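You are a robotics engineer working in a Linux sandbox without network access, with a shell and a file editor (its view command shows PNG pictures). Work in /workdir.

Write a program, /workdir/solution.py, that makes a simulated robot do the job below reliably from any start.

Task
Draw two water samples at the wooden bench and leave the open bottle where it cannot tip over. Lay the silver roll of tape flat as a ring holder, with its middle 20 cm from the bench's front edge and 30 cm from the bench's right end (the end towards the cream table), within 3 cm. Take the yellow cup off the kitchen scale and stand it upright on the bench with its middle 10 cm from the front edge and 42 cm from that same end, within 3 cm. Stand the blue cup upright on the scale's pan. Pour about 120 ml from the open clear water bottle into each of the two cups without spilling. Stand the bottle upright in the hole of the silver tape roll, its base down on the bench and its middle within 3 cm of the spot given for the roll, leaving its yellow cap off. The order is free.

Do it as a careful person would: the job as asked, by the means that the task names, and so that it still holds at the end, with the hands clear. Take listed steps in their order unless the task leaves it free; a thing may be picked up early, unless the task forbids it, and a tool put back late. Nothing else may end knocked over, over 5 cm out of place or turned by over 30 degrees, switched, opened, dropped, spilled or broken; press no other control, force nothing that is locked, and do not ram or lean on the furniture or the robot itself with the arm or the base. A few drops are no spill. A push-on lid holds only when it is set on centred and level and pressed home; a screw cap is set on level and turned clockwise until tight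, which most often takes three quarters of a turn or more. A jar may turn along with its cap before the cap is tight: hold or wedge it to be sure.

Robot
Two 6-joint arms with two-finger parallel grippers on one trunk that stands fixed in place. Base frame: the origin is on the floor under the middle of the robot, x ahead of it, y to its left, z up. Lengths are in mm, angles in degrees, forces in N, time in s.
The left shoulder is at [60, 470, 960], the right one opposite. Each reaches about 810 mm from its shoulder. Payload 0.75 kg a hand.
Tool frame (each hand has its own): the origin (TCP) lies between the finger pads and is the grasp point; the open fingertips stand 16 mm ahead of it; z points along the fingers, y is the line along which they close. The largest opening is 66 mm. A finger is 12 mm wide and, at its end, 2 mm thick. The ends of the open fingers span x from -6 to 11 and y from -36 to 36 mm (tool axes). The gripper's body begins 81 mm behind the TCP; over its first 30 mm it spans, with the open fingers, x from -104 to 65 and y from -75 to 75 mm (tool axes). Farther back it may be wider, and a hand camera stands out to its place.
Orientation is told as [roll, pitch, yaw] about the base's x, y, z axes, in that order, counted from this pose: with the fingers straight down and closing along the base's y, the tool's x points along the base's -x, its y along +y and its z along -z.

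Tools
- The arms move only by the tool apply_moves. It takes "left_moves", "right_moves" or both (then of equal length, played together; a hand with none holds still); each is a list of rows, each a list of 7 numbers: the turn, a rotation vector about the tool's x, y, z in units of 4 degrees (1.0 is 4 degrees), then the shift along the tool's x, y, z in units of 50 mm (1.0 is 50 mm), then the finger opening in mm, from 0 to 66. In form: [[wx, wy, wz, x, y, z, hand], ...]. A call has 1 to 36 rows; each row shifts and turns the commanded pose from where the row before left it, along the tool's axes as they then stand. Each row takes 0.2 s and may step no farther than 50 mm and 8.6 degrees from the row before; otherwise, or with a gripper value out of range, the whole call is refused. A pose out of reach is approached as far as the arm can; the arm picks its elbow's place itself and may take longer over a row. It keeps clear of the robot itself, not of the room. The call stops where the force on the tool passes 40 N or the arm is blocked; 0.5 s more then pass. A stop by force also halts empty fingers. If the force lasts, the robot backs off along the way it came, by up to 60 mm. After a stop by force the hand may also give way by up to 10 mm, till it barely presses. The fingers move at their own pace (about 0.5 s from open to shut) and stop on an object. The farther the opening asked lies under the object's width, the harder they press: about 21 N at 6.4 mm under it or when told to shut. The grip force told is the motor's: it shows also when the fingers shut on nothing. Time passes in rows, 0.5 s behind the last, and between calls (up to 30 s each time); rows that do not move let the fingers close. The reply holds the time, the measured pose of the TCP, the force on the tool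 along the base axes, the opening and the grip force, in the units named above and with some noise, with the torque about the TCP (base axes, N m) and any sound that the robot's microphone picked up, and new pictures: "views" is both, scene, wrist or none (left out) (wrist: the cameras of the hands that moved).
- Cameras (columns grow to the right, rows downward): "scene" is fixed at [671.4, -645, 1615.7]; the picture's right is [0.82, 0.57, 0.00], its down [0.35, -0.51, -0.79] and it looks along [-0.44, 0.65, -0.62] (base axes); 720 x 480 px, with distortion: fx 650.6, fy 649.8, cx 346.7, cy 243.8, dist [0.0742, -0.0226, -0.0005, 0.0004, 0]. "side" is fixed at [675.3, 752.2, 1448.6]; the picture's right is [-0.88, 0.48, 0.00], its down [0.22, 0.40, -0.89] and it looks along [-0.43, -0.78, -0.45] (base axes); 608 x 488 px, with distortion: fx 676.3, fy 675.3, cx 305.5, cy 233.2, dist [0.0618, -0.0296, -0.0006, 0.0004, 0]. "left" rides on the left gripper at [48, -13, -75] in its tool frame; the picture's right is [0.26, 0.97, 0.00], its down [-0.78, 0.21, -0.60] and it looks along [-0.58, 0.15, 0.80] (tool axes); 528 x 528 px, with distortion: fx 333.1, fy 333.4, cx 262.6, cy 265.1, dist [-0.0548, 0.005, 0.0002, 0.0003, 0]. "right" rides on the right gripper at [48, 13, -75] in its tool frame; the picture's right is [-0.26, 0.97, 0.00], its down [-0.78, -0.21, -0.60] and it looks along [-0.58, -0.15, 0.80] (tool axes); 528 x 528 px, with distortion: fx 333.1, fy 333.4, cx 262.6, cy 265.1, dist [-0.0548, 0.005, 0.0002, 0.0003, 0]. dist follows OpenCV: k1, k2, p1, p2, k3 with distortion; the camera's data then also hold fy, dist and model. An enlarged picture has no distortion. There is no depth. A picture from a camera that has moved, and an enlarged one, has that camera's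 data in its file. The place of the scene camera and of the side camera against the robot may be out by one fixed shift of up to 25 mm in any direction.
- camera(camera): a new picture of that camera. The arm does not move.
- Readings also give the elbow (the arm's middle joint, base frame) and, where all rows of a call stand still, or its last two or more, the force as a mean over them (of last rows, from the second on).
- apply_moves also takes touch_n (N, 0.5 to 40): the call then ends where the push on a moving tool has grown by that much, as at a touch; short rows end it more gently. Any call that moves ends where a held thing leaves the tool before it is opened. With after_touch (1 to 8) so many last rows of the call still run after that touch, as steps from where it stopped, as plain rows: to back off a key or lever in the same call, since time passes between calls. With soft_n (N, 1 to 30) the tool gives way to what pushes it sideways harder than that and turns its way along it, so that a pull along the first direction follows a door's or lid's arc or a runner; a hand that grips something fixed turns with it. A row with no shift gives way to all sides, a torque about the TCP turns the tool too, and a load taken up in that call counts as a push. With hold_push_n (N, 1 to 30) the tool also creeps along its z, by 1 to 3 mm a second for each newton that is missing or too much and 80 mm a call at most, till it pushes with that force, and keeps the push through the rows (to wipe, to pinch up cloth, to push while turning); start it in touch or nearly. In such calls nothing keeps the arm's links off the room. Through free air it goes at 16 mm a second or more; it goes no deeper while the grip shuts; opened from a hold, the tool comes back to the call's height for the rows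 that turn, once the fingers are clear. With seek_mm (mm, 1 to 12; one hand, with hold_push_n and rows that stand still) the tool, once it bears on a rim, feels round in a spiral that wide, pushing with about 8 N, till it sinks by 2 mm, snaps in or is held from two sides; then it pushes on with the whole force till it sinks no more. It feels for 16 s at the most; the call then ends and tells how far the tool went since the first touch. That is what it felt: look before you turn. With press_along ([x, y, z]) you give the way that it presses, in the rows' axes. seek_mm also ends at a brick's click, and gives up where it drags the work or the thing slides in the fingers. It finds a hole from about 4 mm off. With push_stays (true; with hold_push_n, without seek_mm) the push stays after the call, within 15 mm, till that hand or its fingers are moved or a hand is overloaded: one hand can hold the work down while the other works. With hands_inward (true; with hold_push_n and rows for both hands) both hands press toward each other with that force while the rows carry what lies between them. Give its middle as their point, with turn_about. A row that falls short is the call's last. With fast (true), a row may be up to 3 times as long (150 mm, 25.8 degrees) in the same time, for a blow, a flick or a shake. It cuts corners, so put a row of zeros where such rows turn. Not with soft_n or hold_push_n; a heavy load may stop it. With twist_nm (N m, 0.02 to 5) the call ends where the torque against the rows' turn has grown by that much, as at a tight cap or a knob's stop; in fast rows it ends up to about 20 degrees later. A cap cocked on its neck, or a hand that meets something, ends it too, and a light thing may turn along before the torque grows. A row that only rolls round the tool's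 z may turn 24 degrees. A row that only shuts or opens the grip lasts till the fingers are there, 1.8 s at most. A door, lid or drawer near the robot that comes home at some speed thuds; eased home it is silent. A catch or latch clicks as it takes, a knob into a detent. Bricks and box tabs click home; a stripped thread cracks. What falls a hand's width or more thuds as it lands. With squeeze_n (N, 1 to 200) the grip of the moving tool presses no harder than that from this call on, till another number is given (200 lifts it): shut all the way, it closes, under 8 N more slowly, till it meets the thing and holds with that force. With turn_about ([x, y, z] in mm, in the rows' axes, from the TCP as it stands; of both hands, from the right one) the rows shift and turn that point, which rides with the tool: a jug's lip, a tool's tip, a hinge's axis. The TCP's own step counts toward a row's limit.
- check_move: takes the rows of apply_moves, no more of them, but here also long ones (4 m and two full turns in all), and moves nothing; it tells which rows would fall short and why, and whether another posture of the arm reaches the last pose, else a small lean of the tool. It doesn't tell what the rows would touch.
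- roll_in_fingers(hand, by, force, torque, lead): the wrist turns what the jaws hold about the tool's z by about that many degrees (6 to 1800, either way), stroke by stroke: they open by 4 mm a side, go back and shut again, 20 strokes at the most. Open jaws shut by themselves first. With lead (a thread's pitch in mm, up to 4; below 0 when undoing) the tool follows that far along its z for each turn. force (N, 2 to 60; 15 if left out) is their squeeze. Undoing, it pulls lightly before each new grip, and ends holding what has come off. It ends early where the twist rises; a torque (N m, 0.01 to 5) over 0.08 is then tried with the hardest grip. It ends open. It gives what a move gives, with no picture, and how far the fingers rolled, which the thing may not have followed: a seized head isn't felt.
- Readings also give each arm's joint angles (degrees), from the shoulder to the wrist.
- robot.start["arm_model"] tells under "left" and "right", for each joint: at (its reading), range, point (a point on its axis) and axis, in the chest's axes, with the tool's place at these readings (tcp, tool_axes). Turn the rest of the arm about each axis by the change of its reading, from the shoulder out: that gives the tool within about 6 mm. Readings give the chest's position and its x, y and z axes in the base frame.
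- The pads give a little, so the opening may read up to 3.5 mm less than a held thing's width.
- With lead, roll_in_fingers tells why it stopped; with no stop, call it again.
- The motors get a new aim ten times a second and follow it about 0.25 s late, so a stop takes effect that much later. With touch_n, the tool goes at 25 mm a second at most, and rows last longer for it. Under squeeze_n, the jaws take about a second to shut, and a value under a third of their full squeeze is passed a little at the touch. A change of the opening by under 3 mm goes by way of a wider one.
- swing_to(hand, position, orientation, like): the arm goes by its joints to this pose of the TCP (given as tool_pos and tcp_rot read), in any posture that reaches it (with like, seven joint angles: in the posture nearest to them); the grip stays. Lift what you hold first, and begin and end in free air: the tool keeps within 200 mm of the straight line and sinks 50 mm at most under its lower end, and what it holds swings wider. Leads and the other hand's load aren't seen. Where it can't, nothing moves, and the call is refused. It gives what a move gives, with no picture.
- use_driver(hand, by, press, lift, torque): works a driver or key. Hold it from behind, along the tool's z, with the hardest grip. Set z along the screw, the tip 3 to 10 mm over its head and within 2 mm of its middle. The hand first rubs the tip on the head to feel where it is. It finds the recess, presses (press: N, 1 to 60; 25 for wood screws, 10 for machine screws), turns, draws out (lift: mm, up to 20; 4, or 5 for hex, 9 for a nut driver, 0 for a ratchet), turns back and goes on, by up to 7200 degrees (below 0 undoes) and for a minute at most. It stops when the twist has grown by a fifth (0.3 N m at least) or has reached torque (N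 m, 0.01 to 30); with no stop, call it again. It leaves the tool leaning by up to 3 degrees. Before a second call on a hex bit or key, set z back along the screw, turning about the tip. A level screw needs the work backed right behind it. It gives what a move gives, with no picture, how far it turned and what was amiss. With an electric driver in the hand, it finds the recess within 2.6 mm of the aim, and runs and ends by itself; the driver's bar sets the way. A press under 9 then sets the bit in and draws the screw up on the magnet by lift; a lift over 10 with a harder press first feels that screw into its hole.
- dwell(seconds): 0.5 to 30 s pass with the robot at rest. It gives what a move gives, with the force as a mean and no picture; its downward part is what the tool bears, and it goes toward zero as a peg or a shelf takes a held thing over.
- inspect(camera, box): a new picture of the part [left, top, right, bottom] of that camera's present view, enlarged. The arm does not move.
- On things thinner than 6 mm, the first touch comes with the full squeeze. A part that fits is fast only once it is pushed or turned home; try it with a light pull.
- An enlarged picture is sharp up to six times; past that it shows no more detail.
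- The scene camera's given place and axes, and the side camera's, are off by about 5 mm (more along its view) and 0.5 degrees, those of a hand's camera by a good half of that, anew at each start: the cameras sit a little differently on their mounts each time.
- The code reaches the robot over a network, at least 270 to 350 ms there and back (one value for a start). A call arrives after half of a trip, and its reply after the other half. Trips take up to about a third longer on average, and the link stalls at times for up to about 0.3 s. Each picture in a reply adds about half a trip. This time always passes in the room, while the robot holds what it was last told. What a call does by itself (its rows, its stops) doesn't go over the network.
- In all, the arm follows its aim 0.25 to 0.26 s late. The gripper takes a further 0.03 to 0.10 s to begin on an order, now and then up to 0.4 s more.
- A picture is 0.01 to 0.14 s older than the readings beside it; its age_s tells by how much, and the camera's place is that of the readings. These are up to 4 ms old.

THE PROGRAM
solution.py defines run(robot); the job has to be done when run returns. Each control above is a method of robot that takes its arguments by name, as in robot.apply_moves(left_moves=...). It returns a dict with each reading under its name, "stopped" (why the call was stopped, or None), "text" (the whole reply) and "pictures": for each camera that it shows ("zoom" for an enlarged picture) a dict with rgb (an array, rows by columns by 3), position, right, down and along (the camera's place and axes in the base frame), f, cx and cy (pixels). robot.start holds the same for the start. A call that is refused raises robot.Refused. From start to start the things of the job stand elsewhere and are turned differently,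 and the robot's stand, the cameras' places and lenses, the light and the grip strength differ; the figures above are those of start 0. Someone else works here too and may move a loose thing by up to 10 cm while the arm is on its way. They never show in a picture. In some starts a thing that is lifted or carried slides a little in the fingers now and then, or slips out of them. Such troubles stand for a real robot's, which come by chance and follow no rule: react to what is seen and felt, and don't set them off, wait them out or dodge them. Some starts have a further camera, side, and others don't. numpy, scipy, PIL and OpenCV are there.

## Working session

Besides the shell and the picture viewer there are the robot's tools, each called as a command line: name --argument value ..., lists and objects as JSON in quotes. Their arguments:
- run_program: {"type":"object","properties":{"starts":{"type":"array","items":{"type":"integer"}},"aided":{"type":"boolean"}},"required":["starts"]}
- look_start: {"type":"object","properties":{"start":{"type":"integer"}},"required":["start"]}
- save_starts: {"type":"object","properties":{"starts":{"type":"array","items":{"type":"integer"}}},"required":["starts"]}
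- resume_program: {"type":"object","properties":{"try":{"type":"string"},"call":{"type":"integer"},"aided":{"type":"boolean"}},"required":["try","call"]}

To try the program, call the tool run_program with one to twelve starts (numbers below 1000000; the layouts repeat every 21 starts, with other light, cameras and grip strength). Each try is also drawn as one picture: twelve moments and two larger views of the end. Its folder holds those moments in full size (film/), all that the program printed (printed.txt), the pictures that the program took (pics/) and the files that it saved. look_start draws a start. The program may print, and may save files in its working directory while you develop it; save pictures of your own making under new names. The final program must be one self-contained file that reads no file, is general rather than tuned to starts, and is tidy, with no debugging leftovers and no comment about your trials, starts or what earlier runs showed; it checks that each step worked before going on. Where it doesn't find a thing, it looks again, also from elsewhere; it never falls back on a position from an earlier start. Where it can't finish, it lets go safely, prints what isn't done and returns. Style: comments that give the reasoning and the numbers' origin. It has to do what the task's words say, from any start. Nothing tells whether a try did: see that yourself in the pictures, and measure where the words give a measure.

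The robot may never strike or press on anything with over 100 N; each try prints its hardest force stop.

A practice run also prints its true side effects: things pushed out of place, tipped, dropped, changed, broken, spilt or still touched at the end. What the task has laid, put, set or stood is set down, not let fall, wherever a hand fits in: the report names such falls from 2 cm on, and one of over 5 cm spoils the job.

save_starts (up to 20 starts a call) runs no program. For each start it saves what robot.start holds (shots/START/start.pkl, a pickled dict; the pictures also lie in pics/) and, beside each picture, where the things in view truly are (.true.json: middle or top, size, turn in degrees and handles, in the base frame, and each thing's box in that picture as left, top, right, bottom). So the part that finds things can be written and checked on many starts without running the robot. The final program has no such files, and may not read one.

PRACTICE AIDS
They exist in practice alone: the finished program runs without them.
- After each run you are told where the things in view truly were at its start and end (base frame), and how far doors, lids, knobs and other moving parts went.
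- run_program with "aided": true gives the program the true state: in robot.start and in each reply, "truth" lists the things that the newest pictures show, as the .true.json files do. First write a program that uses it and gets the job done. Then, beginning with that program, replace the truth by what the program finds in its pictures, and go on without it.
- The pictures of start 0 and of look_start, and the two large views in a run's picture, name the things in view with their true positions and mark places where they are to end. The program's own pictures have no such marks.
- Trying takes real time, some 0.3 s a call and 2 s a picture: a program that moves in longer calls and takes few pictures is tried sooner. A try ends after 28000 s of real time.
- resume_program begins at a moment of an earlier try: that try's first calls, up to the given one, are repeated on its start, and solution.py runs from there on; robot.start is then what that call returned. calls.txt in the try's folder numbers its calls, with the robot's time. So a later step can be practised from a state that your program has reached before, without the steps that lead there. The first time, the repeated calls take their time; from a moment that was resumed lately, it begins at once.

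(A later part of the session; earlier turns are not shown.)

run_program --starts '[53,54,55,56,57,58,59,60,61,62,66,73]'

```text
start 53: the program ran to its end; ended at 533 s after 236 calls; force stops 0; side effects: none; picture: runs/020_start53/film.png
truly, at the start (base frame, mm): duct tape middle [399.0, -196.0, 924.0], turned -10.0 degrees; side bench top top [623.0, 250.0, 900.0], turned -90.0 degrees; plastic cup middle [498.0, 70.0, 968.0], turned -90.0 degrees; plastic cup middle [328.0, 47.0, 950.0], turned -92.0 degrees; kitchen scale pan top [518.0, 70.0, 918.0], turned -90.0 degrees; full water bottle middle [544.0, -72.0, 1006.0], turned 81.0 degrees; force gauge power button middle [363.0, 391.0, 942.0], slid to -0.0 (shut 0.0, open 2.0); force gauge zero button middle [367.0, 341.0, 942.0], slid to -0.0 (shut 0.0, open 2.0); force gauge anvil middle [456.0, 373.0, 961.0], slid to -0.0 (shut 0.0, open 12.0); force gauge middle [420.0, 370.0, 924.0], turned -86.0 degrees; microfibre cloth middle [441.0, 699.0, 903.0]; rechargeable cell middle [421.0, 195.0, 905.0], turned -86.0 degrees; lid middle [350.0, 150.0, 906.0], turned -90.0 degrees; rechargeable cell middle [466.0, 195.0, 905.0], turned -97.0 degrees; bolt middle [590.0, 310.0, 909.0], turned -80.0 degrees; nut middle [590.0, 245.0, 904.0], turned -30.0 degrees
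truly, at the end (base frame, mm): duct tape middle [501.0, -198.0, 924.0], turned -14.0 degrees; side bench top top [623.0, 250.0, 900.0], turned -90.0 degrees; plastic cup middle [398.0, -81.0, 950.0], turned -98.0 degrees; plastic cup middle [522.0, 70.0, 968.0], turned -67.0 degrees; kitchen scale pan top [518.0, 70.0, 918.0], turned -90.0 degrees; full water bottle middle [502.0, -196.0, 1006.0], turned 84.0 degrees; force gauge power button middle [363.0, 391.0, 942.0], slid to -0.0 (shut 0.0, open 2.0); force gauge zero button middle [367.0, 341.0, 942.0], slid to -0.0 (shut 0.0, open 2.0); force gauge anvil middle [456.0, 373.0, 961.0], slid to -0.0 (shut 0.0, open 12.0); force gauge middle [420.0, 370.0, 924.0], turned -86.0 degrees; microfibre cloth middle [441.0, 699.0, 903.0]; rechargeable cell middle [421.0, 195.0, 905.0], turned -86.0 degrees; rechargeable cell middle [466.0, 195.0, 905.0], turned -97.0 degrees; bolt middle [590.0, 310.0, 909.0], turned -80.0 degrees; lid middle [350.0, 150.0, 906.0], turned -90.0 degrees; sponge middle [670.0, 409.0, 916.0]
truly, parts that move: force gauge power button slides from 0 (shut) to 2 (open) mm: -0 at the start, -0 to -0 on the way, -0 at the end; force gauge zero button slides from 0 (shut) to 2 (open) mm: -0 at the start, -0 to -0 on the way, -0 at the end; force gauge anvil slides from 0 (shut) to 12 (open) mm: -0 at the start, -0 to -0 on the way, -0 at the end; kitchen scale tare button slides from 0 (shut) to 2 (open) mm: -0 at the start, -0 to -0 on the way, -0 at the end; right side bench drawer slides from 0 (shut) to 415 (open) mm: 0 at the start, 0 to 0 on the way, 0 at the end; spray bottle trigger turns from 0 (shut) to 20 (open) degrees: -0 at the start, -0 to -0 on the way, -0 at the end; cell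 charger front contact spring slides from 0 (shut) to 5 (open) mm: -0 at the start, -0 to -0 on the way, -0 at the end; cell charger back contact spring slides from 0 (shut) to 5 (open) mm: -0 at the start, -0 to -0 on the way, -0 at the end
The yellow cup holds 120 ml.
The blue cup holds 117 ml.
The job is done.

start 54: the program ran to its end; ended at 46 s after 10 calls; force stops 0; side effects: none; picture: runs/020_start54/film.png
truly, at the start (base frame, mm): duct tape middle [379.0, -174.0, 924.0], turned -107.0 degrees; side bench top top [573.0, 300.0, 900.0], turned -90.0 degrees; plastic cup middle [448.0, 120.0, 968.0], turned -90.0 degrees; plastic cup middle [290.0, 90.0, 950.0], turned -90.0 degrees; kitchen scale pan top [468.0, 120.0, 918.0], turned -90.0 degrees; full water bottle middle [514.0, -19.0, 1006.0], turned 160.0 degrees; force gauge power button middle [313.0, 441.0, 942.0], slid to -0.0 (shut 0.0, open 2.0); force gauge anvil middle [406.0, 423.0, 961.0], slid to -0.0 (shut 0.0, open 12.0); force gauge zero button middle [317.0, 391.0, 942.0], slid to -0.0 (shut 0.0, open 2.0); force gauge middle [370.0, 420.0, 924.0], turned -86.0 degrees; rechargeable cell middle [371.0, 245.0, 905.0], turned -86.0 degrees; rechargeable cell middle [416.0, 245.0, 905.0], turned -97.0 degrees; bolt middle [540.0, 360.0, 909.0], turned -80.0 degrees; lid middle [300.0, 200.0, 906.0], turned -90.0 degrees; microfibre cloth middle [391.0, 749.0, 903.0]; nut middle [540.0, 295.0, 904.0], turned -30.0 degrees
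truly, at the end (base frame, mm): duct tape middle [379.0, -174.0, 924.0], turned -107.0 degrees; side bench top top [573.0, 300.0, 900.0], turned -90.0 degrees; plastic cup middle [448.0, 120.0, 968.0], turned -90.0 degrees; plastic cup middle [290.0, 90.0, 950.0], turned -90.0 degrees; kitchen scale pan top [468.0, 120.0, 918.0], turned -90.0 degrees; full water bottle middle [514.0, -19.0, 1006.0], turned 160.0 degrees; force gauge anvil middle [406.0, 423.0, 961.0], slid to -0.0 (shut 0.0, open 12.0); force gauge zero button middle [317.0, 391.0, 942.0], slid to -0.0 (shut 0.0, open 2.0); force gauge middle [370.0, 420.0, 924.0], turned -86.0 degrees; rechargeable cell middle [371.0, 245.0, 905.0], turned -86.0 degrees; rechargeable cell middle [416.0, 245.0, 905.0], turned -97.0 degrees; bolt middle [540.0, 360.0, 909.0], turned -80.0 degrees; lid middle [300.0, 200.0, 906.0], turned -90.0 degrees; nut middle [540.0, 295.0, 904.0], turned -30.0 degrees; bolt middle [585.0, 340.0, 909.0], turned 20.0 degrees; sponge middle [620.0, 459.0, 916.0]
truly, parts that move: force gauge power button slides from 0 (shut) to 2 (open) mm: -0 at the start, -0 to -0 on the way, -0 at the end; force gauge anvil slides from 0 (shut) to 12 (open) mm: -0 at the start, -0 to -0 on the way, -0 at the end; force gauge zero button slides from 0 (shut) to 2 (open) mm: -0 at the start, -0 to -0 on the way, -0 at the end; kitchen scale tare button slides from 0 (shut) to 2 (open) mm: -0 at the start, -0 to -0 on the way, -0 at the end
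Stopped: the right arm fell short.
Not done: lay the roll at its spot; fill the yellow cup; stand the yellow cup at its spot; stand the blue cup on the scale; fill the blue cup; stand the bottle in the roll.

start 55: the program ran to its end; ended at 661 s after 285 calls; force stops 1, the hardest at 40 N; side effects: spilled 121 ml or g; something was spilt; picture: runs/020_start55/film.png
truly, at the start (base frame, mm): duct tape middle [330.0, -192.0, 924.0], turned -151.0 degrees; side bench top top [573.0, 250.0, 900.0], turned -90.0 degrees; plastic cup middle [448.0, 70.0, 968.0], turned -90.0 degrees; plastic cup middle [287.0, 30.0, 950.0], turned 4.0 degrees; kitchen scale pan top [468.0, 70.0, 918.0], turned -90.0 degrees; full water bottle middle [501.0, -71.0, 1006.0], turned -82.0 degrees; force gauge power button middle [313.0, 391.0, 942.0], slid to -0.0 (shut 0.0, open 2.0); force gauge anvil middle [406.0, 373.0, 961.0], slid to -0.0 (shut 0.0, open 12.0); force gauge zero button middle [317.0, 341.0, 942.0], slid to -0.0 (shut 0.0, open 2.0); force gauge middle [370.0, 370.0, 924.0], turned -86.0 degrees; microfibre cloth middle [391.0, 699.0, 903.0]; bolt middle [540.0, 310.0, 909.0], turned -80.0 degrees; rechargeable cell middle [371.0, 195.0, 905.0], turned -86.0 degrees; rechargeable cell middle [416.0, 195.0, 905.0], turned -97.0 degrees; sponge middle [620.0, 409.0, 916.0]; lid middle [300.0, 150.0, 906.0], turned -90.0 degrees
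truly, at the end (base frame, mm): duct tape middle [442.0, -201.0, 924.0], turned -160.0 degrees; side bench top top [573.0, 250.0, 900.0], turned -90.0 degrees; plastic cup middle [347.0, -75.0, 950.0], turned -105.0 degrees; plastic cup middle [471.0, 70.0, 968.0], turned 27.0 degrees; kitchen scale pan top [468.0, 70.0, 918.0], turned -90.0 degrees; full water bottle middle [436.0, -203.0, 1006.0], turned -88.0 degrees; force gauge power button middle [313.0, 391.0, 942.0], slid to -0.0 (shut 0.0, open 2.0); force gauge anvil middle [406.0, 373.0, 961.0], slid to -0.0 (shut 0.0, open 12.0); force gauge zero button middle [317.0, 341.0, 942.0], slid to -0.0 (shut 0.0, open 2.0); force gauge middle [370.0, 370.0, 924.0], turned -86.0 degrees; microfibre cloth middle [391.0, 699.0, 903.0]; bolt middle [540.0, 310.0, 909.0], turned -80.0 degrees; rechargeable cell middle [371.0, 195.0, 905.0], turned -86.0 degrees; rechargeable cell middle [416.0, 195.0, 905.0], turned -97.0 degrees; sponge middle [620.0, 409.0, 916.0]; lid middle [300.0, 150.0, 906.0], turned -90.0 degrees
truly, parts that move: force gauge power button slides from 0 (shut) to 2 (open) mm: -0 at the start, -0 to -0 on the way, -0 at the end; force gauge anvil slides from 0 (shut) to 12 (open) mm: -0 at the start, -0 to -0 on the way, -0 at the end; force gauge zero button slides from 0 (shut) to 2 (open) mm: -0 at the start, -0 to -0 on the way, -0 at the end; kitchen scale tare button slides from 0 (shut) to 2 (open) mm: -0 at the start, -0 to -0 on the way, -0 at the end; right side bench drawer slides from 0 (shut) to 415 (open) mm: 0 at the start, 0 to 0 on the way, 0 at the end; cell charger front contact spring slides from 0 (shut) to 5 (open) mm: -0 at the start, -0 to -0 on the way, -0 at the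 end; cell charger back contact spring slides from 0 (shut) to 5 (open) mm: -0 at the start, -0 to -0 on the way, -0 at the end; spray bottle trigger turns from 0 (shut) to 20 (open) degrees: -0 at the start, -0 to -0 on the way, -0 at the end
The yellow cup holds 117 ml.
Going back a step: stopped in row 18 (right hand): the force on the tool passed its limit at 40 N (the readings are from after the stop); the commanded pose is now the measured one.
Going back a step: the bottle has come down on something.
The blue cup holds 19 ml.
The job is done.

start 56: the program ran to its end; ended at 506 s after 235 calls; force stops 0; side effects: none; picture: runs/020_start56/film.png
truly, at the start (base frame, mm): duct tape middle [325.0, -228.0, 924.0], turned 102.0 degrees; side bench top top [573.0, 250.0, 900.0], turned -90.0 degrees; plastic cup middle [448.0, 70.0, 968.0], turned -90.0 degrees; plastic cup middle [279.0, 32.0, 950.0], turned -104.0 degrees; kitchen scale pan top [468.0, 70.0, 918.0], turned -90.0 degrees; full water bottle middle [435.0, -81.0, 1006.0], turned -101.0 degrees; force gauge power button middle [313.0, 391.0, 942.0], slid to -0.0 (shut 0.0, open 2.0); force gauge anvil middle [406.0, 373.0, 961.0], slid to -0.0 (shut 0.0, open 12.0); force gauge zero button middle [317.0, 341.0, 942.0], slid to -0.0 (shut 0.0, open 2.0); force gauge middle [370.0, 370.0, 924.0], turned -86.0 degrees; microfibre cloth middle [391.0, 699.0, 903.0]; rechargeable cell middle [371.0, 195.0, 905.0], turned -86.0 degrees; bolt middle [540.0, 310.0, 909.0], turned -80.0 degrees; rechargeable cell middle [416.0, 195.0, 905.0], turned -97.0 degrees; lid middle [300.0, 150.0, 906.0], turned -90.0 degrees; sponge middle [620.0, 409.0, 916.0]
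truly, at the end (base frame, mm): duct tape middle [450.0, -199.0, 924.0], turned 95.0 degrees; side bench top top [573.0, 250.0, 900.0], turned -90.0 degrees; plastic cup middle [350.0, -80.0, 950.0], turned -93.0 degrees; plastic cup middle [477.0, 67.0, 968.0], turned -73.0 degrees; kitchen scale pan top [468.0, 70.0, 918.0], turned -90.0 degrees; full water bottle middle [448.0, -199.0, 1006.0], turned -100.0 degrees; force gauge power button middle [313.0, 391.0, 942.0], slid to -0.0 (shut 0.0, open 2.0); force gauge anvil middle [406.0, 373.0, 961.0], slid to -0.0 (shut 0.0, open 12.0); force gauge zero button middle [317.0, 341.0, 942.0], slid to -0.0 (shut 0.0, open 2.0); force gauge middle [370.0, 370.0, 924.0], turned -86.0 degrees; microfibre cloth middle [391.0, 699.0, 903.0]; bolt middle [540.0, 310.0, 909.0], turned -80.0 degrees; rechargeable cell middle [371.0, 195.0, 905.0], turned -86.0 degrees; rechargeable cell middle [416.0, 195.0, 905.0], turned -97.0 degrees; sponge middle [620.0, 409.0, 916.0]; lid middle [300.0, 150.0, 906.0], turned -90.0 degrees
truly, parts that move: force gauge power button slides from 0 (shut) to 2 (open) mm: -0 at the start, -0 to -0 on the way, -0 at the end; force gauge anvil slides from 0 (shut) to 12 (open) mm: -0 at the start, -0 to -0 on the way, -0 at the end; force gauge zero button slides from 0 (shut) to 2 (open) mm: -0 at the start, -0 to -0 on the way, -0 at the end; kitchen scale tare button slides from 0 (shut) to 2 (open) mm: -0 at the start, -0 to -0 on the way, -0 at the end; right side bench drawer slides from 0 (shut) to 415 (open) mm: 0 at the start, 0 to 0 on the way, 0 at the end; cell charger front contact spring slides from 0 (shut) to 5 (open) mm: -0 at the start, -0 to -0 on the way, -0 at the end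; cell charger back contact spring slides from 0 (shut) to 5 (open) mm: -0 at the start, -0 to -0 on the way, -0 at the end; spray bottle trigger turns from 0 (shut) to 20 (open) degrees: -0 at the start, -0 to -0 on the way, -0 at the end
The yellow cup holds 115 ml.
The blue cup holds 117 ml.
The job is done.

start 57: the program ran to its end; ended at 540 s after 248 calls; force stops 0; side effects: none; picture: runs/020_start57/film.png
truly, at the start (base frame, mm): duct tape middle [393.0, -145.0, 924.0], turned 164.0 degrees; plastic cup middle [498.0, 120.0, 968.0], turned -90.0 degrees; plastic cup middle [331.0, 119.0, 950.0], turned -9.0 degrees; kitchen scale pan top [518.0, 120.0, 918.0], turned -90.0 degrees; full water bottle middle [526.0, -24.0, 1006.0], turned 28.0 degrees; force gauge power button middle [363.0, 441.0, 942.0], slid to -0.0 (shut 0.0, open 2.0); force gauge zero button middle [367.0, 391.0, 942.0], slid to -0.0 (shut 0.0, open 2.0); force gauge anvil middle [456.0, 423.0, 961.0], slid to -0.0 (shut 0.0, open 12.0); force gauge middle [420.0, 420.0, 924.0], turned -86.0 degrees; rechargeable cell middle [421.0, 245.0, 905.0], turned -86.0 degrees; lid middle [350.0, 200.0, 906.0], turned -90.0 degrees; rechargeable cell middle [466.0, 245.0, 905.0], turned -97.0 degrees; bolt middle [590.0, 360.0, 909.0], turned -80.0 degrees; microfibre cloth middle [441.0, 749.0, 903.0]; nut middle [590.0, 295.0, 904.0], turned -30.0 degrees; bolt middle [635.0, 340.0, 909.0], turned 20.0 degrees
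truly, at the end (base frame, mm): duct tape middle [502.0, -149.0, 924.0], turned 147.0 degrees; side bench top top [623.0, 300.0, 900.0], turned -90.0 degrees; plastic cup middle [402.0, -27.0, 950.0], turned -88.0 degrees; plastic cup middle [521.0, 119.0, 968.0], turned 12.0 degrees; kitchen scale pan top [518.0, 120.0, 918.0], turned -90.0 degrees; full water bottle middle [502.0, -149.0, 1006.0], turned 20.0 degrees; force gauge power button middle [363.0, 441.0, 942.0], slid to -0.0 (shut 0.0, open 2.0); force gauge zero button middle [367.0, 391.0, 942.0], slid to -0.0 (shut 0.0, open 2.0); force gauge anvil middle [456.0, 423.0, 961.0], slid to -0.0 (shut 0.0, open 12.0); force gauge middle [420.0, 420.0, 924.0], turned -86.0 degrees; rechargeable cell middle [421.0, 245.0, 905.0], turned -86.0 degrees; lid middle [350.0, 200.0, 906.0], turned -90.0 degrees; rechargeable cell middle [466.0, 245.0, 905.0], turned -97.0 degrees; bolt middle [590.0, 360.0, 909.0], turned -80.0 degrees; microfibre cloth middle [441.0, 749.0, 903.0]; nut middle [590.0, 295.0, 904.0], turned -30.0 degrees
truly, parts that move: force gauge power button slides from 0 (shut) to 2 (open) mm: -0 at the start, -0 to -0 on the way, -0 at the end; force gauge zero button slides from 0 (shut) to 2 (open) mm: -0 at the start, -0 to -0 on the way, -0 at the end; force gauge anvil slides from 0 (shut) to 12 (open) mm: -0 at the start, -0 to -0 on the way, -0 at the end; kitchen scale tare button slides from 0 (shut) to 2 (open) mm: -0 at the start, -0 to -0 on the way, -0 at the end; right side bench drawer slides from 0 (shut) to 415 (open) mm: 0 at the start, 0 to 0 on the way, 0 at the end; spray bottle trigger turns from 0 (shut) to 20 (open) degrees: -0 at the start, -0 to -0 on the way,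 -0 at the end; cell charger front contact spring slides from 0 (shut) to 5 (open) mm: -0 at the start, -0 to -0 on the way, -0 at the end; cell charger back contact spring slides from 0 (shut) to 5 (open) mm: -0 at the start, -0 to -0 on the way, -0 at the end
Going back a step: the roll has slipped.
The yellow cup holds 120 ml.
The blue cup holds 115 ml.
The job is done.

start 58: the program ran to its end; ended at 514 s after 235 calls; force stops 0; side effects: none; picture: runs/020_start58/film.png
truly, at the start (base frame, mm): duct tape middle [346.0, -149.0, 924.0], turned 85.0 degrees; plastic cup middle [498.0, 120.0, 968.0], turned -90.0 degrees; plastic cup middle [331.0, 119.0, 950.0], turned -78.0 degrees; kitchen scale pan top [518.0, 120.0, 918.0], turned -90.0 degrees; full water bottle middle [507.0, -33.0, 1006.0], turned -139.0 degrees; force gauge power button middle [363.0, 441.0, 942.0], slid to -0.0 (shut 0.0, open 2.0); force gauge zero button middle [367.0, 391.0, 942.0], slid to -0.0 (shut 0.0, open 2.0); force gauge anvil middle [456.0, 423.0, 961.0], slid to -0.0 (shut 0.0, open 12.0); force gauge middle [420.0, 420.0, 924.0], turned -86.0 degrees; rechargeable cell middle [421.0, 245.0, 905.0], turned -86.0 degrees; lid middle [350.0, 200.0, 906.0], turned -90.0 degrees; rechargeable cell middle [466.0, 245.0, 905.0], turned -97.0 degrees; bolt middle [590.0, 360.0, 909.0], turned -80.0 degrees; microfibre cloth middle [441.0, 749.0, 903.0]; nut middle [590.0, 295.0, 904.0], turned -30.0 degrees; bolt middle [635.0, 340.0, 909.0], turned 20.0 degrees
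truly, at the end (base frame, mm): duct tape middle [502.0, -154.0, 924.0], turned 73.0 degrees; plastic cup middle [403.0, -31.0, 950.0], turned -86.0 degrees; plastic cup middle [520.0, 118.0, 968.0], turned -59.0 degrees; kitchen scale pan top [518.0, 120.0, 918.0], turned -90.0 degrees; full water bottle middle [502.0, -154.0, 1006.0], turned -151.0 degrees; force gauge power button middle [363.0, 441.0, 942.0], slid to -0.0 (shut 0.0, open 2.0); force gauge anvil middle [456.0, 423.0, 961.0], slid to -0.0 (shut 0.0, open 12.0); force gauge middle [420.0, 420.0, 924.0], turned -86.0 degrees; rechargeable cell middle [421.0, 245.0, 905.0], turned -86.0 degrees; lid middle [350.0, 200.0, 906.0], turned -90.0 degrees; rechargeable cell middle [466.0, 245.0, 905.0], turned -97.0 degrees; bolt middle [590.0, 360.0, 909.0], turned -80.0 degrees; microfibre cloth middle [441.0, 749.0, 903.0]; nut middle [590.0, 295.0, 904.0], turned -30.0 degrees
truly, parts that move: force gauge power button slides from 0 (shut) to 2 (open) mm: -0 at the start, -0 to -0 on the way, -0 at the end; force gauge zero button slides from 0 (shut) to 2 (open) mm: -0 at the start, -0 to -0 on the way, -0 at the end; force gauge anvil slides from 0 (shut) to 12 (open) mm: -0 at the start, -0 to -0 on the way, -0 at the end; kitchen scale tare button slides from 0 (shut) to 2 (open) mm: -0 at the start, -0 to -0 on the way, -0 at the end; spray bottle trigger turns from 0 (shut) to 20 (open) degrees: -0 at the start, -0 to -0 on the way, -0 at the end; cell charger front contact spring slides from 0 (shut) to 5 (open) mm: -0 at the start, -0 to -0 on the way, -0 at the end; cell charger back contact spring slides from 0 (shut) to 5 (open) mm: -0 at the start, -0 to -0 on the way, -0 at the end
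Going back a step: the roll is not where it was.
The yellow cup holds 123 ml.
The blue cup holds 116 ml.
The job is done.

start 59: the program ran to its end; ended at 526 s after 233 calls; force stops 0; side effects: none; picture: runs/020_start59/film.png
truly, at the start (base frame, mm): duct tape middle [383.0, -208.0, 924.0], turned -79.0 degrees; side bench top top [623.0, 250.0, 900.0], turned -90.0 degrees; plastic cup middle [498.0, 70.0, 968.0], turned -90.0 degrees; plastic cup middle [335.0, 28.0, 950.0], turned -90.0 degrees; kitchen scale pan top [518.0, 70.0, 918.0], turned -90.0 degrees; full water bottle middle [495.0, -76.0, 1006.0], turned 42.0 degrees; force gauge power button middle [363.0, 391.0, 942.0], slid to -0.0 (shut 0.0, open 2.0); force gauge zero button middle [367.0, 341.0, 942.0], slid to -0.0 (shut 0.0, open 2.0); force gauge anvil middle [456.0, 373.0, 961.0], slid to -0.0 (shut 0.0, open 12.0); force gauge middle [420.0, 370.0, 924.0], turned -86.0 degrees; microfibre cloth middle [441.0, 699.0, 903.0]; rechargeable cell middle [421.0, 195.0, 905.0], turned -86.0 degrees; lid middle [350.0, 150.0, 906.0], turned -90.0 degrees; rechargeable cell middle [466.0, 195.0, 905.0], turned -97.0 degrees; bolt middle [590.0, 310.0, 909.0], turned -80.0 degrees; sponge middle [670.0, 409.0, 916.0]
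truly, at the end (base frame, mm): duct tape middle [501.0, -201.0, 924.0], turned -73.0 degrees; side bench top top [623.0, 250.0, 900.0], turned -90.0 degrees; plastic cup middle [399.0, -76.0, 950.0], turned -95.0 degrees; plastic cup middle [519.0, 70.0, 968.0], turned -69.0 degrees; kitchen scale pan top [518.0, 70.0, 918.0], turned -90.0 degrees; full water bottle middle [501.0, -202.0, 1006.0], turned 31.0 degrees; force gauge power button middle [363.0, 391.0, 942.0], slid to -0.0 (shut 0.0, open 2.0); force gauge zero button middle [367.0, 341.0, 942.0], slid to -0.0 (shut 0.0, open 2.0); force gauge anvil middle [456.0, 373.0, 961.0], slid to -0.0 (shut 0.0, open 12.0); force gauge middle [420.0, 370.0, 924.0], turned -86.0 degrees; microfibre cloth middle [441.0, 699.0, 903.0]; rechargeable cell middle [421.0, 195.0, 905.0], turned -86.0 degrees; rechargeable cell middle [466.0, 195.0, 905.0], turned -97.0 degrees; lid middle [350.0, 150.0, 906.0], turned -90.0 degrees; bolt middle [590.0, 310.0, 909.0], turned -80.0 degrees; sponge middle [670.0, 409.0, 916.0]
truly, parts that move: force gauge power button slides from 0 (shut) to 2 (open) mm: -0 at the start, -0 to -0 on the way, -0 at the end; force gauge zero button slides from 0 (shut) to 2 (open) mm: -0 at the start, -0 to -0 on the way, -0 at the end; force gauge anvil slides from 0 (shut) to 12 (open) mm: -0 at the start, -0 to -0 on the way, -0 at the end; kitchen scale tare button slides from 0 (shut) to 2 (open) mm: -0 at the start, -0 to -0 on the way, -0 at the end; spray bottle trigger turns from 0 (shut) to 20 (open) degrees: -0 at the start, -0 to -0 on the way, -0 at the end; cell charger front contact spring slides from 0 (shut) to 5 (open) mm: -0 at the start, -0 to -0 on the way, -0 at the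 end; cell charger back contact spring slides from 0 (shut) to 5 (open) mm: -0 at the start, -0 to -0 on the way, -0 at the end
Going back a step: the roll is not where it was.
The yellow cup holds 123 ml.
The blue cup holds 118 ml.
The job is done.

start 60: the program ran to its end; ended at 533 s after 241 calls; force stops 0; side effects: none; picture: runs/020_start60/film.png
truly, at the start (base frame, mm): duct tape middle [317.0, -179.0, 924.0], turned -107.0 degrees; side bench top top [573.0, 300.0, 900.0], turned -90.0 degrees; plastic cup middle [448.0, 120.0, 968.0], turned -90.0 degrees; plastic cup middle [279.0, 114.0, 950.0], turned -94.0 degrees; kitchen scale pan top [468.0, 120.0, 918.0], turned -90.0 degrees; full water bottle middle [508.0, -26.0, 1006.0], turned -109.0 degrees; force gauge power button middle [313.0, 441.0, 942.0], slid to -0.0 (shut 0.0, open 2.0); force gauge anvil middle [406.0, 423.0, 961.0], slid to -0.0 (shut 0.0, open 12.0); force gauge zero button middle [317.0, 391.0, 942.0], slid to -0.0 (shut 0.0, open 2.0); force gauge middle [370.0, 420.0, 924.0], turned -86.0 degrees; rechargeable cell middle [371.0, 245.0, 905.0], turned -86.0 degrees; rechargeable cell middle [416.0, 245.0, 905.0], turned -97.0 degrees; bolt middle [540.0, 360.0, 909.0], turned -80.0 degrees; lid middle [300.0, 200.0, 906.0], turned -90.0 degrees; microfibre cloth middle [391.0, 749.0, 903.0]; bolt middle [585.0, 340.0, 909.0], turned 20.0 degrees
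truly, at the end (base frame, mm): duct tape middle [450.0, -152.0, 924.0], turned -113.0 degrees; side bench top top [573.0, 300.0, 900.0], turned -90.0 degrees; plastic cup middle [354.0, -31.0, 950.0], turned -101.0 degrees; plastic cup middle [469.0, 118.0, 968.0], turned -75.0 degrees; kitchen scale pan top [468.0, 120.0, 918.0], turned -90.0 degrees; full water bottle middle [446.0, -157.0, 1006.0], turned -120.0 degrees; force gauge anvil middle [406.0, 423.0, 961.0], slid to -0.0 (shut 0.0, open 12.0); force gauge middle [370.0, 420.0, 924.0], turned -86.0 degrees; rechargeable cell middle [416.0, 245.0, 905.0], turned -97.0 degrees; bolt middle [540.0, 360.0, 909.0], turned -80.0 degrees; lid middle [300.0, 200.0, 906.0], turned -90.0 degrees; microfibre cloth middle [391.0, 749.0, 903.0]; bolt middle [585.0, 340.0, 909.0], turned 20.0 degrees; sponge middle [620.0, 459.0, 916.0]; nut middle [585.0, 275.0, 904.0], turned 70.0 degrees
truly, parts that move: force gauge power button slides from 0 (shut) to 2 (open) mm: -0 at the start, -0 to -0 on the way, -0 at the end; force gauge anvil slides from 0 (shut) to 12 (open) mm: -0 at the start, -0 to -0 on the way, -0 at the end; force gauge zero button slides from 0 (shut) to 2 (open) mm: -0 at the start, -0 to -0 on the way, -0 at the end; kitchen scale tare button slides from 0 (shut) to 2 (open) mm: -0 at the start, -0 to -0 on the way, -0 at the end; right side bench drawer slides from 0 (shut) to 415 (open) mm: 0 at the start, 0 to 0 on the way, 0 at the end; spray bottle trigger turns from 0 (shut) to 20 (open) degrees: -0 at the start, -0 to -0 on the way, -0 at the end; cell charger front contact spring slides from 0 (shut) to 5 (open) mm: -0 at the start, -0 to -0 on the way, -0 at the end; cell charger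 back contact spring slides from 0 (shut) to 5 (open) mm: -0 at the start, -0 to -0 on the way, -0 at the end
The yellow cup holds 117 ml.
The blue cup holds 122 ml.
The job is done.

start 61: the program ran to its end; ended at 513 s after 240 calls; force stops 0; side effects: none; picture: runs/020_start61/film.png
truly, at the start (base frame, mm): duct tape middle [330.0, -170.0, 924.0], turned 105.0 degrees; side bench top top [573.0, 300.0, 900.0], turned -90.0 degrees; plastic cup middle [448.0, 120.0, 968.0], turned -90.0 degrees; plastic cup middle [290.0, 90.0, 950.0], turned -90.0 degrees; kitchen scale pan top [468.0, 120.0, 918.0], turned -90.0 degrees; full water bottle middle [495.0, -22.0, 1006.0], turned -158.0 degrees; force gauge power button middle [313.0, 441.0, 942.0], slid to -0.0 (shut 0.0, open 2.0); force gauge anvil middle [406.0, 423.0, 961.0], slid to -0.0 (shut 0.0, open 12.0); force gauge zero button middle [317.0, 391.0, 942.0], slid to -0.0 (shut 0.0, open 2.0); force gauge middle [370.0, 420.0, 924.0], turned -86.0 degrees; rechargeable cell middle [371.0, 245.0, 905.0], turned -86.0 degrees; rechargeable cell middle [416.0, 245.0, 905.0], turned -97.0 degrees; bolt middle [540.0, 360.0, 909.0], turned -80.0 degrees; lid middle [300.0, 200.0, 906.0], turned -90.0 degrees; microfibre cloth middle [391.0, 749.0, 903.0]; nut middle [540.0, 295.0, 904.0], turned -30.0 degrees
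truly, at the end (base frame, mm): duct tape middle [456.0, -147.0, 924.0], turned 99.0 degrees; side bench top top [573.0, 300.0, 900.0], turned -90.0 degrees; plastic cup middle [358.0, -28.0, 950.0], turned -85.0 degrees; plastic cup middle [471.0, 120.0, 968.0], turned -67.0 degrees; kitchen scale pan top [468.0, 120.0, 918.0], turned -90.0 degrees; full water bottle middle [457.0, -146.0, 1006.0], turned -157.0 degrees; force gauge power button middle [313.0, 441.0, 942.0], slid to -0.0 (shut 0.0, open 2.0); force gauge anvil middle [406.0, 423.0, 961.0], slid to -0.0 (shut 0.0, open 12.0); force gauge zero button middle [317.0, 391.0, 942.0], slid to -0.0 (shut 0.0, open 2.0); force gauge middle [370.0, 420.0, 924.0], turned -86.0 degrees; rechargeable cell middle [371.0, 245.0, 905.0], turned -86.0 degrees; rechargeable cell middle [416.0, 245.0, 905.0], turned -97.0 degrees; bolt middle [540.0, 360.0, 909.0], turned -80.0 degrees; lid middle [300.0, 200.0, 906.0], turned -90.0 degrees; nut middle [540.0, 295.0, 904.0], turned -30.0 degrees; bolt middle [585.0, 340.0, 909.0], turned 20.0 degrees
truly, parts that move: force gauge power button slides from 0 (shut) to 2 (open) mm: -0 at the start, -0 to -0 on the way, -0 at the end; force gauge anvil slides from 0 (shut) to 12 (open) mm: -0 at the start, -0 to -0 on the way, -0 at the end; force gauge zero button slides from 0 (shut) to 2 (open) mm: -0 at the start, -0 to -0 on the way, -0 at the end; kitchen scale tare button slides from 0 (shut) to 2 (open) mm: -0 at the start, -0 to -0 on the way, -0 at the end; right side bench drawer slides from 0 (shut) to 415 (open) mm: 0 at the start, 0 to 0 on the way, 0 at the end; cell charger back contact spring slides from 0 (shut) to 5 (open) mm: -0 at the start, -0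 to -0 on the way, -0 at the end; cell charger front contact spring slides from 0 (shut) to 5 (open) mm: -0 at the start, -0 to -0 on the way, -0 at the end; spray bottle trigger turns from 0 (shut) to 20 (open) degrees: -0 at the start, -0 to -0 on the way, -0 at the end
The yellow cup holds 119 ml.
The blue cup holds 120 ml.
The job is done.

start 62: the program ran to its end; ended at 493 s after 218 calls; force stops 0; side effects: none; picture: runs/020_start62/film.png
truly, at the start (base frame, mm): duct tape middle [401.0, -148.0, 924.0], turned -89.0 degrees; side bench top top [623.0, 300.0, 900.0], turned -90.0 degrees; plastic cup middle [498.0, 120.0, 968.0], turned -90.0 degrees; plastic cup middle [338.0, 101.0, 950.0], turned 4.0 degrees; kitchen scale pan top [518.0, 120.0, 918.0], turned -90.0 degrees; full water bottle middle [506.0, -18.0, 1006.0], turned -103.0 degrees; force gauge power button middle [363.0, 441.0, 942.0], slid to -0.0 (shut 0.0, open 2.0); force gauge zero button middle [367.0, 391.0, 942.0], slid to -0.0 (shut 0.0, open 2.0); force gauge anvil middle [456.0, 423.0, 961.0], slid to -0.0 (shut 0.0, open 12.0); force gauge middle [420.0, 420.0, 924.0], turned -86.0 degrees; rechargeable cell middle [421.0, 245.0, 905.0], turned -86.0 degrees; lid middle [350.0, 200.0, 906.0], turned -90.0 degrees; rechargeable cell middle [466.0, 245.0, 905.0], turned -97.0 degrees; bolt middle [590.0, 360.0, 909.0], turned -80.0 degrees; microfibre cloth middle [441.0, 749.0, 903.0]; nut middle [590.0, 295.0, 904.0], turned -30.0 degrees
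truly, at the end (base frame, mm): duct tape middle [498.0, -146.0, 924.0], turned -106.0 degrees; side bench top top [623.0, 300.0, 900.0], turned -90.0 degrees; plastic cup middle [401.0, -31.0, 950.0], turned -87.0 degrees; plastic cup middle [520.0, 117.0, 968.0], turned 26.0 degrees; kitchen scale pan top [518.0, 120.0, 918.0], turned -90.0 degrees; full water bottle middle [496.0, -144.0, 1006.0], turned -111.0 degrees; force gauge power button middle [363.0, 441.0, 942.0], slid to -0.0 (shut 0.0, open 2.0); force gauge anvil middle [456.0, 423.0, 961.0], slid to -0.0 (shut 0.0, open 12.0); force gauge middle [420.0, 420.0, 924.0], turned -86.0 degrees; rechargeable cell middle [421.0, 245.0, 905.0], turned -86.0 degrees; lid middle [350.0, 200.0, 906.0], turned -90.0 degrees; rechargeable cell middle [466.0, 245.0, 905.0], turned -97.0 degrees; bolt middle [590.0, 360.0, 909.0], turned -80.0 degrees; microfibre cloth middle [441.0, 749.0, 903.0]; nut middle [590.0, 295.0, 904.0], turned -30.0 degrees; bolt middle [635.0, 340.0, 909.0], turned 20.0 degrees
truly, parts that move: force gauge power button slides from 0 (shut) to 2 (open) mm: -0 at the start, -0 to -0 on the way, -0 at the end; force gauge zero button slides from 0 (shut) to 2 (open) mm: -0 at the start, -0 to -0 on the way, -0 at the end; force gauge anvil slides from 0 (shut) to 12 (open) mm: -0 at the start, -0 to -0 on the way, -0 at the end; kitchen scale tare button slides from 0 (shut) to 2 (open) mm: -0 at the start, -0 to -0 on the way, -0 at the end; right side bench drawer slides from 0 (shut) to 415 (open) mm: 0 at the start, 0 to 0 on the way, 0 at the end; spray bottle trigger turns from 0 (shut) to 20 (open) degrees: -0 at the start, -0 to -0 on the way, -0 at the end; cell charger front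 contact spring slides from 0 (shut) to 5 (open) mm: -0 at the start, -0 to -0 on the way, -0 at the end; cell charger back contact spring slides from 0 (shut) to 5 (open) mm: -0 at the start, -0 to -0 on the way, -0 at the end
The yellow cup holds 118 ml.
The blue cup holds 122 ml.
The job is done.

start 66: the program ran to its end; ended at 918 s after 280 calls; force stops 9, the hardest at 48 N; side effects: none; picture: runs/020_start66/film.png
truly, at the start (base frame, mm): duct tape middle [323.0, -190.0, 924.0], turned -28.0 degrees; side bench top top [573.0, 250.0, 900.0], turned -90.0 degrees; plastic cup middle [448.0, 70.0, 968.0], turned -90.0 degrees; plastic cup middle [290.0, 40.0, 950.0], turned -90.0 degrees; full water bottle middle [493.0, -69.0, 1006.0], turned -71.0 degrees; force gauge power button middle [313.0, 391.0, 942.0], slid to -0.0 (shut 0.0, open 2.0); force gauge anvil middle [406.0, 373.0, 961.0], slid to -0.0 (shut 0.0, open 12.0); force gauge zero button middle [317.0, 341.0, 942.0], slid to -0.0 (shut 0.0, open 2.0); force gauge middle [370.0, 370.0, 924.0], turned -86.0 degrees; microfibre cloth middle [391.0, 699.0, 903.0]; bolt middle [540.0, 310.0, 909.0], turned -80.0 degrees; rechargeable cell middle [371.0, 195.0, 905.0], turned -86.0 degrees; rechargeable cell middle [416.0, 195.0, 905.0], turned -97.0 degrees; lid middle [300.0, 150.0, 906.0], turned -90.0 degrees; sponge middle [620.0, 409.0, 916.0]; nut middle [540.0, 245.0, 904.0], turned -30.0 degrees
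truly, at the end (base frame, mm): duct tape middle [461.0, -159.0, 924.0], turned -35.0 degrees; side bench top top [573.0, 250.0, 900.0], turned -90.0 degrees; plastic cup middle [448.0, 70.0, 968.0], turned -90.0 degrees; plastic cup middle [290.0, 40.0, 950.0], turned -90.0 degrees; full water bottle middle [494.0, -333.0, 1006.0], turned -96.0 degrees; force gauge power button middle [313.0, 391.0, 942.0], slid to -0.0 (shut 0.0, open 2.0); force gauge anvil middle [406.0, 373.0, 961.0], slid to -0.0 (shut 0.0, open 12.0); force gauge zero button middle [317.0, 341.0, 942.0], slid to -0.0 (shut 0.0, open 2.0); force gauge middle [370.0, 370.0, 924.0], turned -86.0 degrees; microfibre cloth middle [391.0, 699.0, 903.0]; rechargeable cell middle [371.0, 195.0, 905.0], turned -86.0 degrees; bolt middle [540.0, 310.0, 909.0], turned -80.0 degrees; rechargeable cell middle [416.0, 195.0, 905.0], turned -97.0 degrees; lid middle [300.0, 150.0, 906.0], turned -90.0 degrees; sponge middle [620.0, 409.0, 916.0]; nut middle [540.0, 245.0, 904.0], turned -30.0 degrees
truly, parts that move: force gauge power button slides from 0 (shut) to 2 (open) mm: -0 at the start, -0 to -0 on the way, -0 at the end; force gauge anvil slides from 0 (shut) to 12 (open) mm: -0 at the start, -0 to -0 on the way, -0 at the end; force gauge zero button slides from 0 (shut) to 2 (open) mm: -0 at the start, -0 to -0 on the way, -0 at the end; kitchen scale tare button slides from 0 (shut) to 2 (open) mm: -0 at the start, -0 to -0 on the way, -0 at the end; right side bench drawer slides from 0 (shut) to 415 (open) mm: 0 at the start, 0 to 0 on the way, 0 at the end; spray bottle trigger turns from 0 (shut) to 20 (open) degrees: -0 at the start, -0 to -0 on the way, -0 at the end; cell charger front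 contact spring slides from 0 (shut) to 5 (open) mm: -0 at the start, -0 to -0 on the way, -0 at the end; cell charger back contact spring slides from 0 (shut) to 5 (open) mm: -0 at the start, -0 to -0 on the way, -0 at the end
The yellow cup holds 118 ml.
Going back a step: the bottle has come down on something.
Going back a step: stopped in row 14 (right hand): the force on the tool passed its limit at 40 N (the readings are from after the stop); the commanded pose is now the measured one.
Going back a step: stopped in row 5 (right hand): the force on the tool passed its limit at 48 N (the readings are from after the stop); the commanded pose is now the measured one.
Going back a step: stopped in row 6 (right hand): the force on the tool passed its limit at 40 N (the readings are from after the stop); the commanded pose is now the measured one.
Going back a step: stopped in row 5 (right hand): the force on the tool passed its limit at 40 N (the readings are from after the stop); the commanded pose is now the measured one.
Going back a step: stopped in row 7 (right hand): the force on the tool passed its limit at 42 N (the readings are from after the stop); the commanded pose is now the measured one.
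Going back a step: the roll is not where it was.
Going back a step: stopped in row 5 (right hand): the force on the tool passed its limit at 43 N (the readings are from after the stop); the commanded pose is now the measured one.
Going back a step: stopped in row 1 (right hand): the force on the tool passed its limit at 42 N (the readings are from after the stop); the commanded pose is now the measured one.
Going back a step: stopped in row 18 (right hand): the force on the tool passed its limit at 40 N (the readings are from after the stop); the commanded pose is now the measured one.
Stopped: there were too many mishaps.
Not done: lay the roll at its spot; stand the yellow cup at its spot; stand the blue cup on the scale; fill the blue cup; stand the bottle in the roll.

start 73: the program ran to its end; ended at 497 s after 228 calls; force stops 0; side effects: none; picture: runs/020_start73/film.png
truly, at the start (base frame, mm): duct tape middle [370.0, -160.0, 924.0], turned -90.0 degrees; side bench top top [623.0, 300.0, 900.0], turned -90.0 degrees; plastic cup middle [498.0, 120.0, 968.0], turned -90.0 degrees; plastic cup middle [340.0, 90.0, 950.0], turned -90.0 degrees; kitchen scale pan top [518.0, 120.0, 918.0], turned -90.0 degrees; full water bottle middle [501.0, -44.0, 1006.0], turned -81.0 degrees; force gauge power button middle [363.0, 441.0, 942.0], slid to -0.0 (shut 0.0, open 2.0); force gauge zero button middle [367.0, 391.0, 942.0], slid to -0.0 (shut 0.0, open 2.0); force gauge anvil middle [456.0, 423.0, 961.0], slid to -0.0 (shut 0.0, open 12.0); force gauge middle [420.0, 420.0, 924.0], turned -86.0 degrees; rechargeable cell middle [421.0, 245.0, 905.0], turned -86.0 degrees; lid middle [350.0, 200.0, 906.0], turned -90.0 degrees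; rechargeable cell middle [466.0, 245.0, 905.0], turned -97.0 degrees; bolt middle [590.0, 360.0, 909.0], turned -80.0 degrees; microfibre cloth middle [441.0, 749.0, 903.0]; nut middle [590.0, 295.0, 904.0], turned -30.0 degrees
truly, at the end (base frame, mm): duct tape middle [503.0, -154.0, 924.0], turned -105.0 degrees; side bench top top [623.0, 300.0, 900.0], turned -90.0 degrees; plastic cup middle [407.0, -33.0, 950.0], turned -87.0 degrees; plastic cup middle [519.0, 119.0, 968.0], turned -68.0 degrees; kitchen scale pan top [518.0, 120.0, 918.0], turned -90.0 degrees; full water bottle middle [505.0, -157.0, 1006.0], turned -95.0 degrees; force gauge anvil middle [456.0, 423.0, 961.0], slid to -0.0 (shut 0.0, open 12.0); force gauge middle [420.0, 420.0, 924.0], turned -86.0 degrees; rechargeable cell middle [421.0, 245.0, 905.0], turned -86.0 degrees; lid middle [350.0, 200.0, 906.0], turned -90.0 degrees; rechargeable cell middle [466.0, 245.0, 905.0], turned -97.0 degrees; bolt middle [590.0, 360.0, 909.0], turned -80.0 degrees; microfibre cloth middle [441.0, 749.0, 903.0]; nut middle [590.0, 295.0, 904.0], turned -30.0 degrees; bolt middle [635.0, 340.0, 909.0], turned 20.0 degrees; sponge middle [670.0, 459.0, 916.0]
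truly, parts that move: force gauge power button slides from 0 (shut) to 2 (open) mm: -0 at the start, -0 to -0 on the way, -0 at the end; force gauge zero button slides from 0 (shut) to 2 (open) mm: -0 at the start, -0 to -0 on the way, -0 at the end; force gauge anvil slides from 0 (shut) to 12 (open) mm: -0 at the start, -0 to -0 on the way, -0 at the end; kitchen scale tare button slides from 0 (shut) to 2 (open) mm: -0 at the start, -0 to -0 on the way, -0 at the end; right side bench drawer slides from 0 (shut) to 415 (open) mm: 0 at the start, 0 to 0 on the way, 0 at the end; spray bottle trigger turns from 0 (shut) to 20 (open) degrees: -0 at the start, -0 to -0 on the way, -0 at the end; cell charger front contact spring slides from 0 (shut) to 5 (open) mm: -0 at the start, -0 to -0 on the way, -0 at the end; cell charger back contact spring slides from 0 (shut) to 5 (open) mm: -0 at the start, -0 to -0 on the way, -0 at the end
The yellow cup holds 119 ml.
The blue cup holds 124 ml.
The job is done.
```

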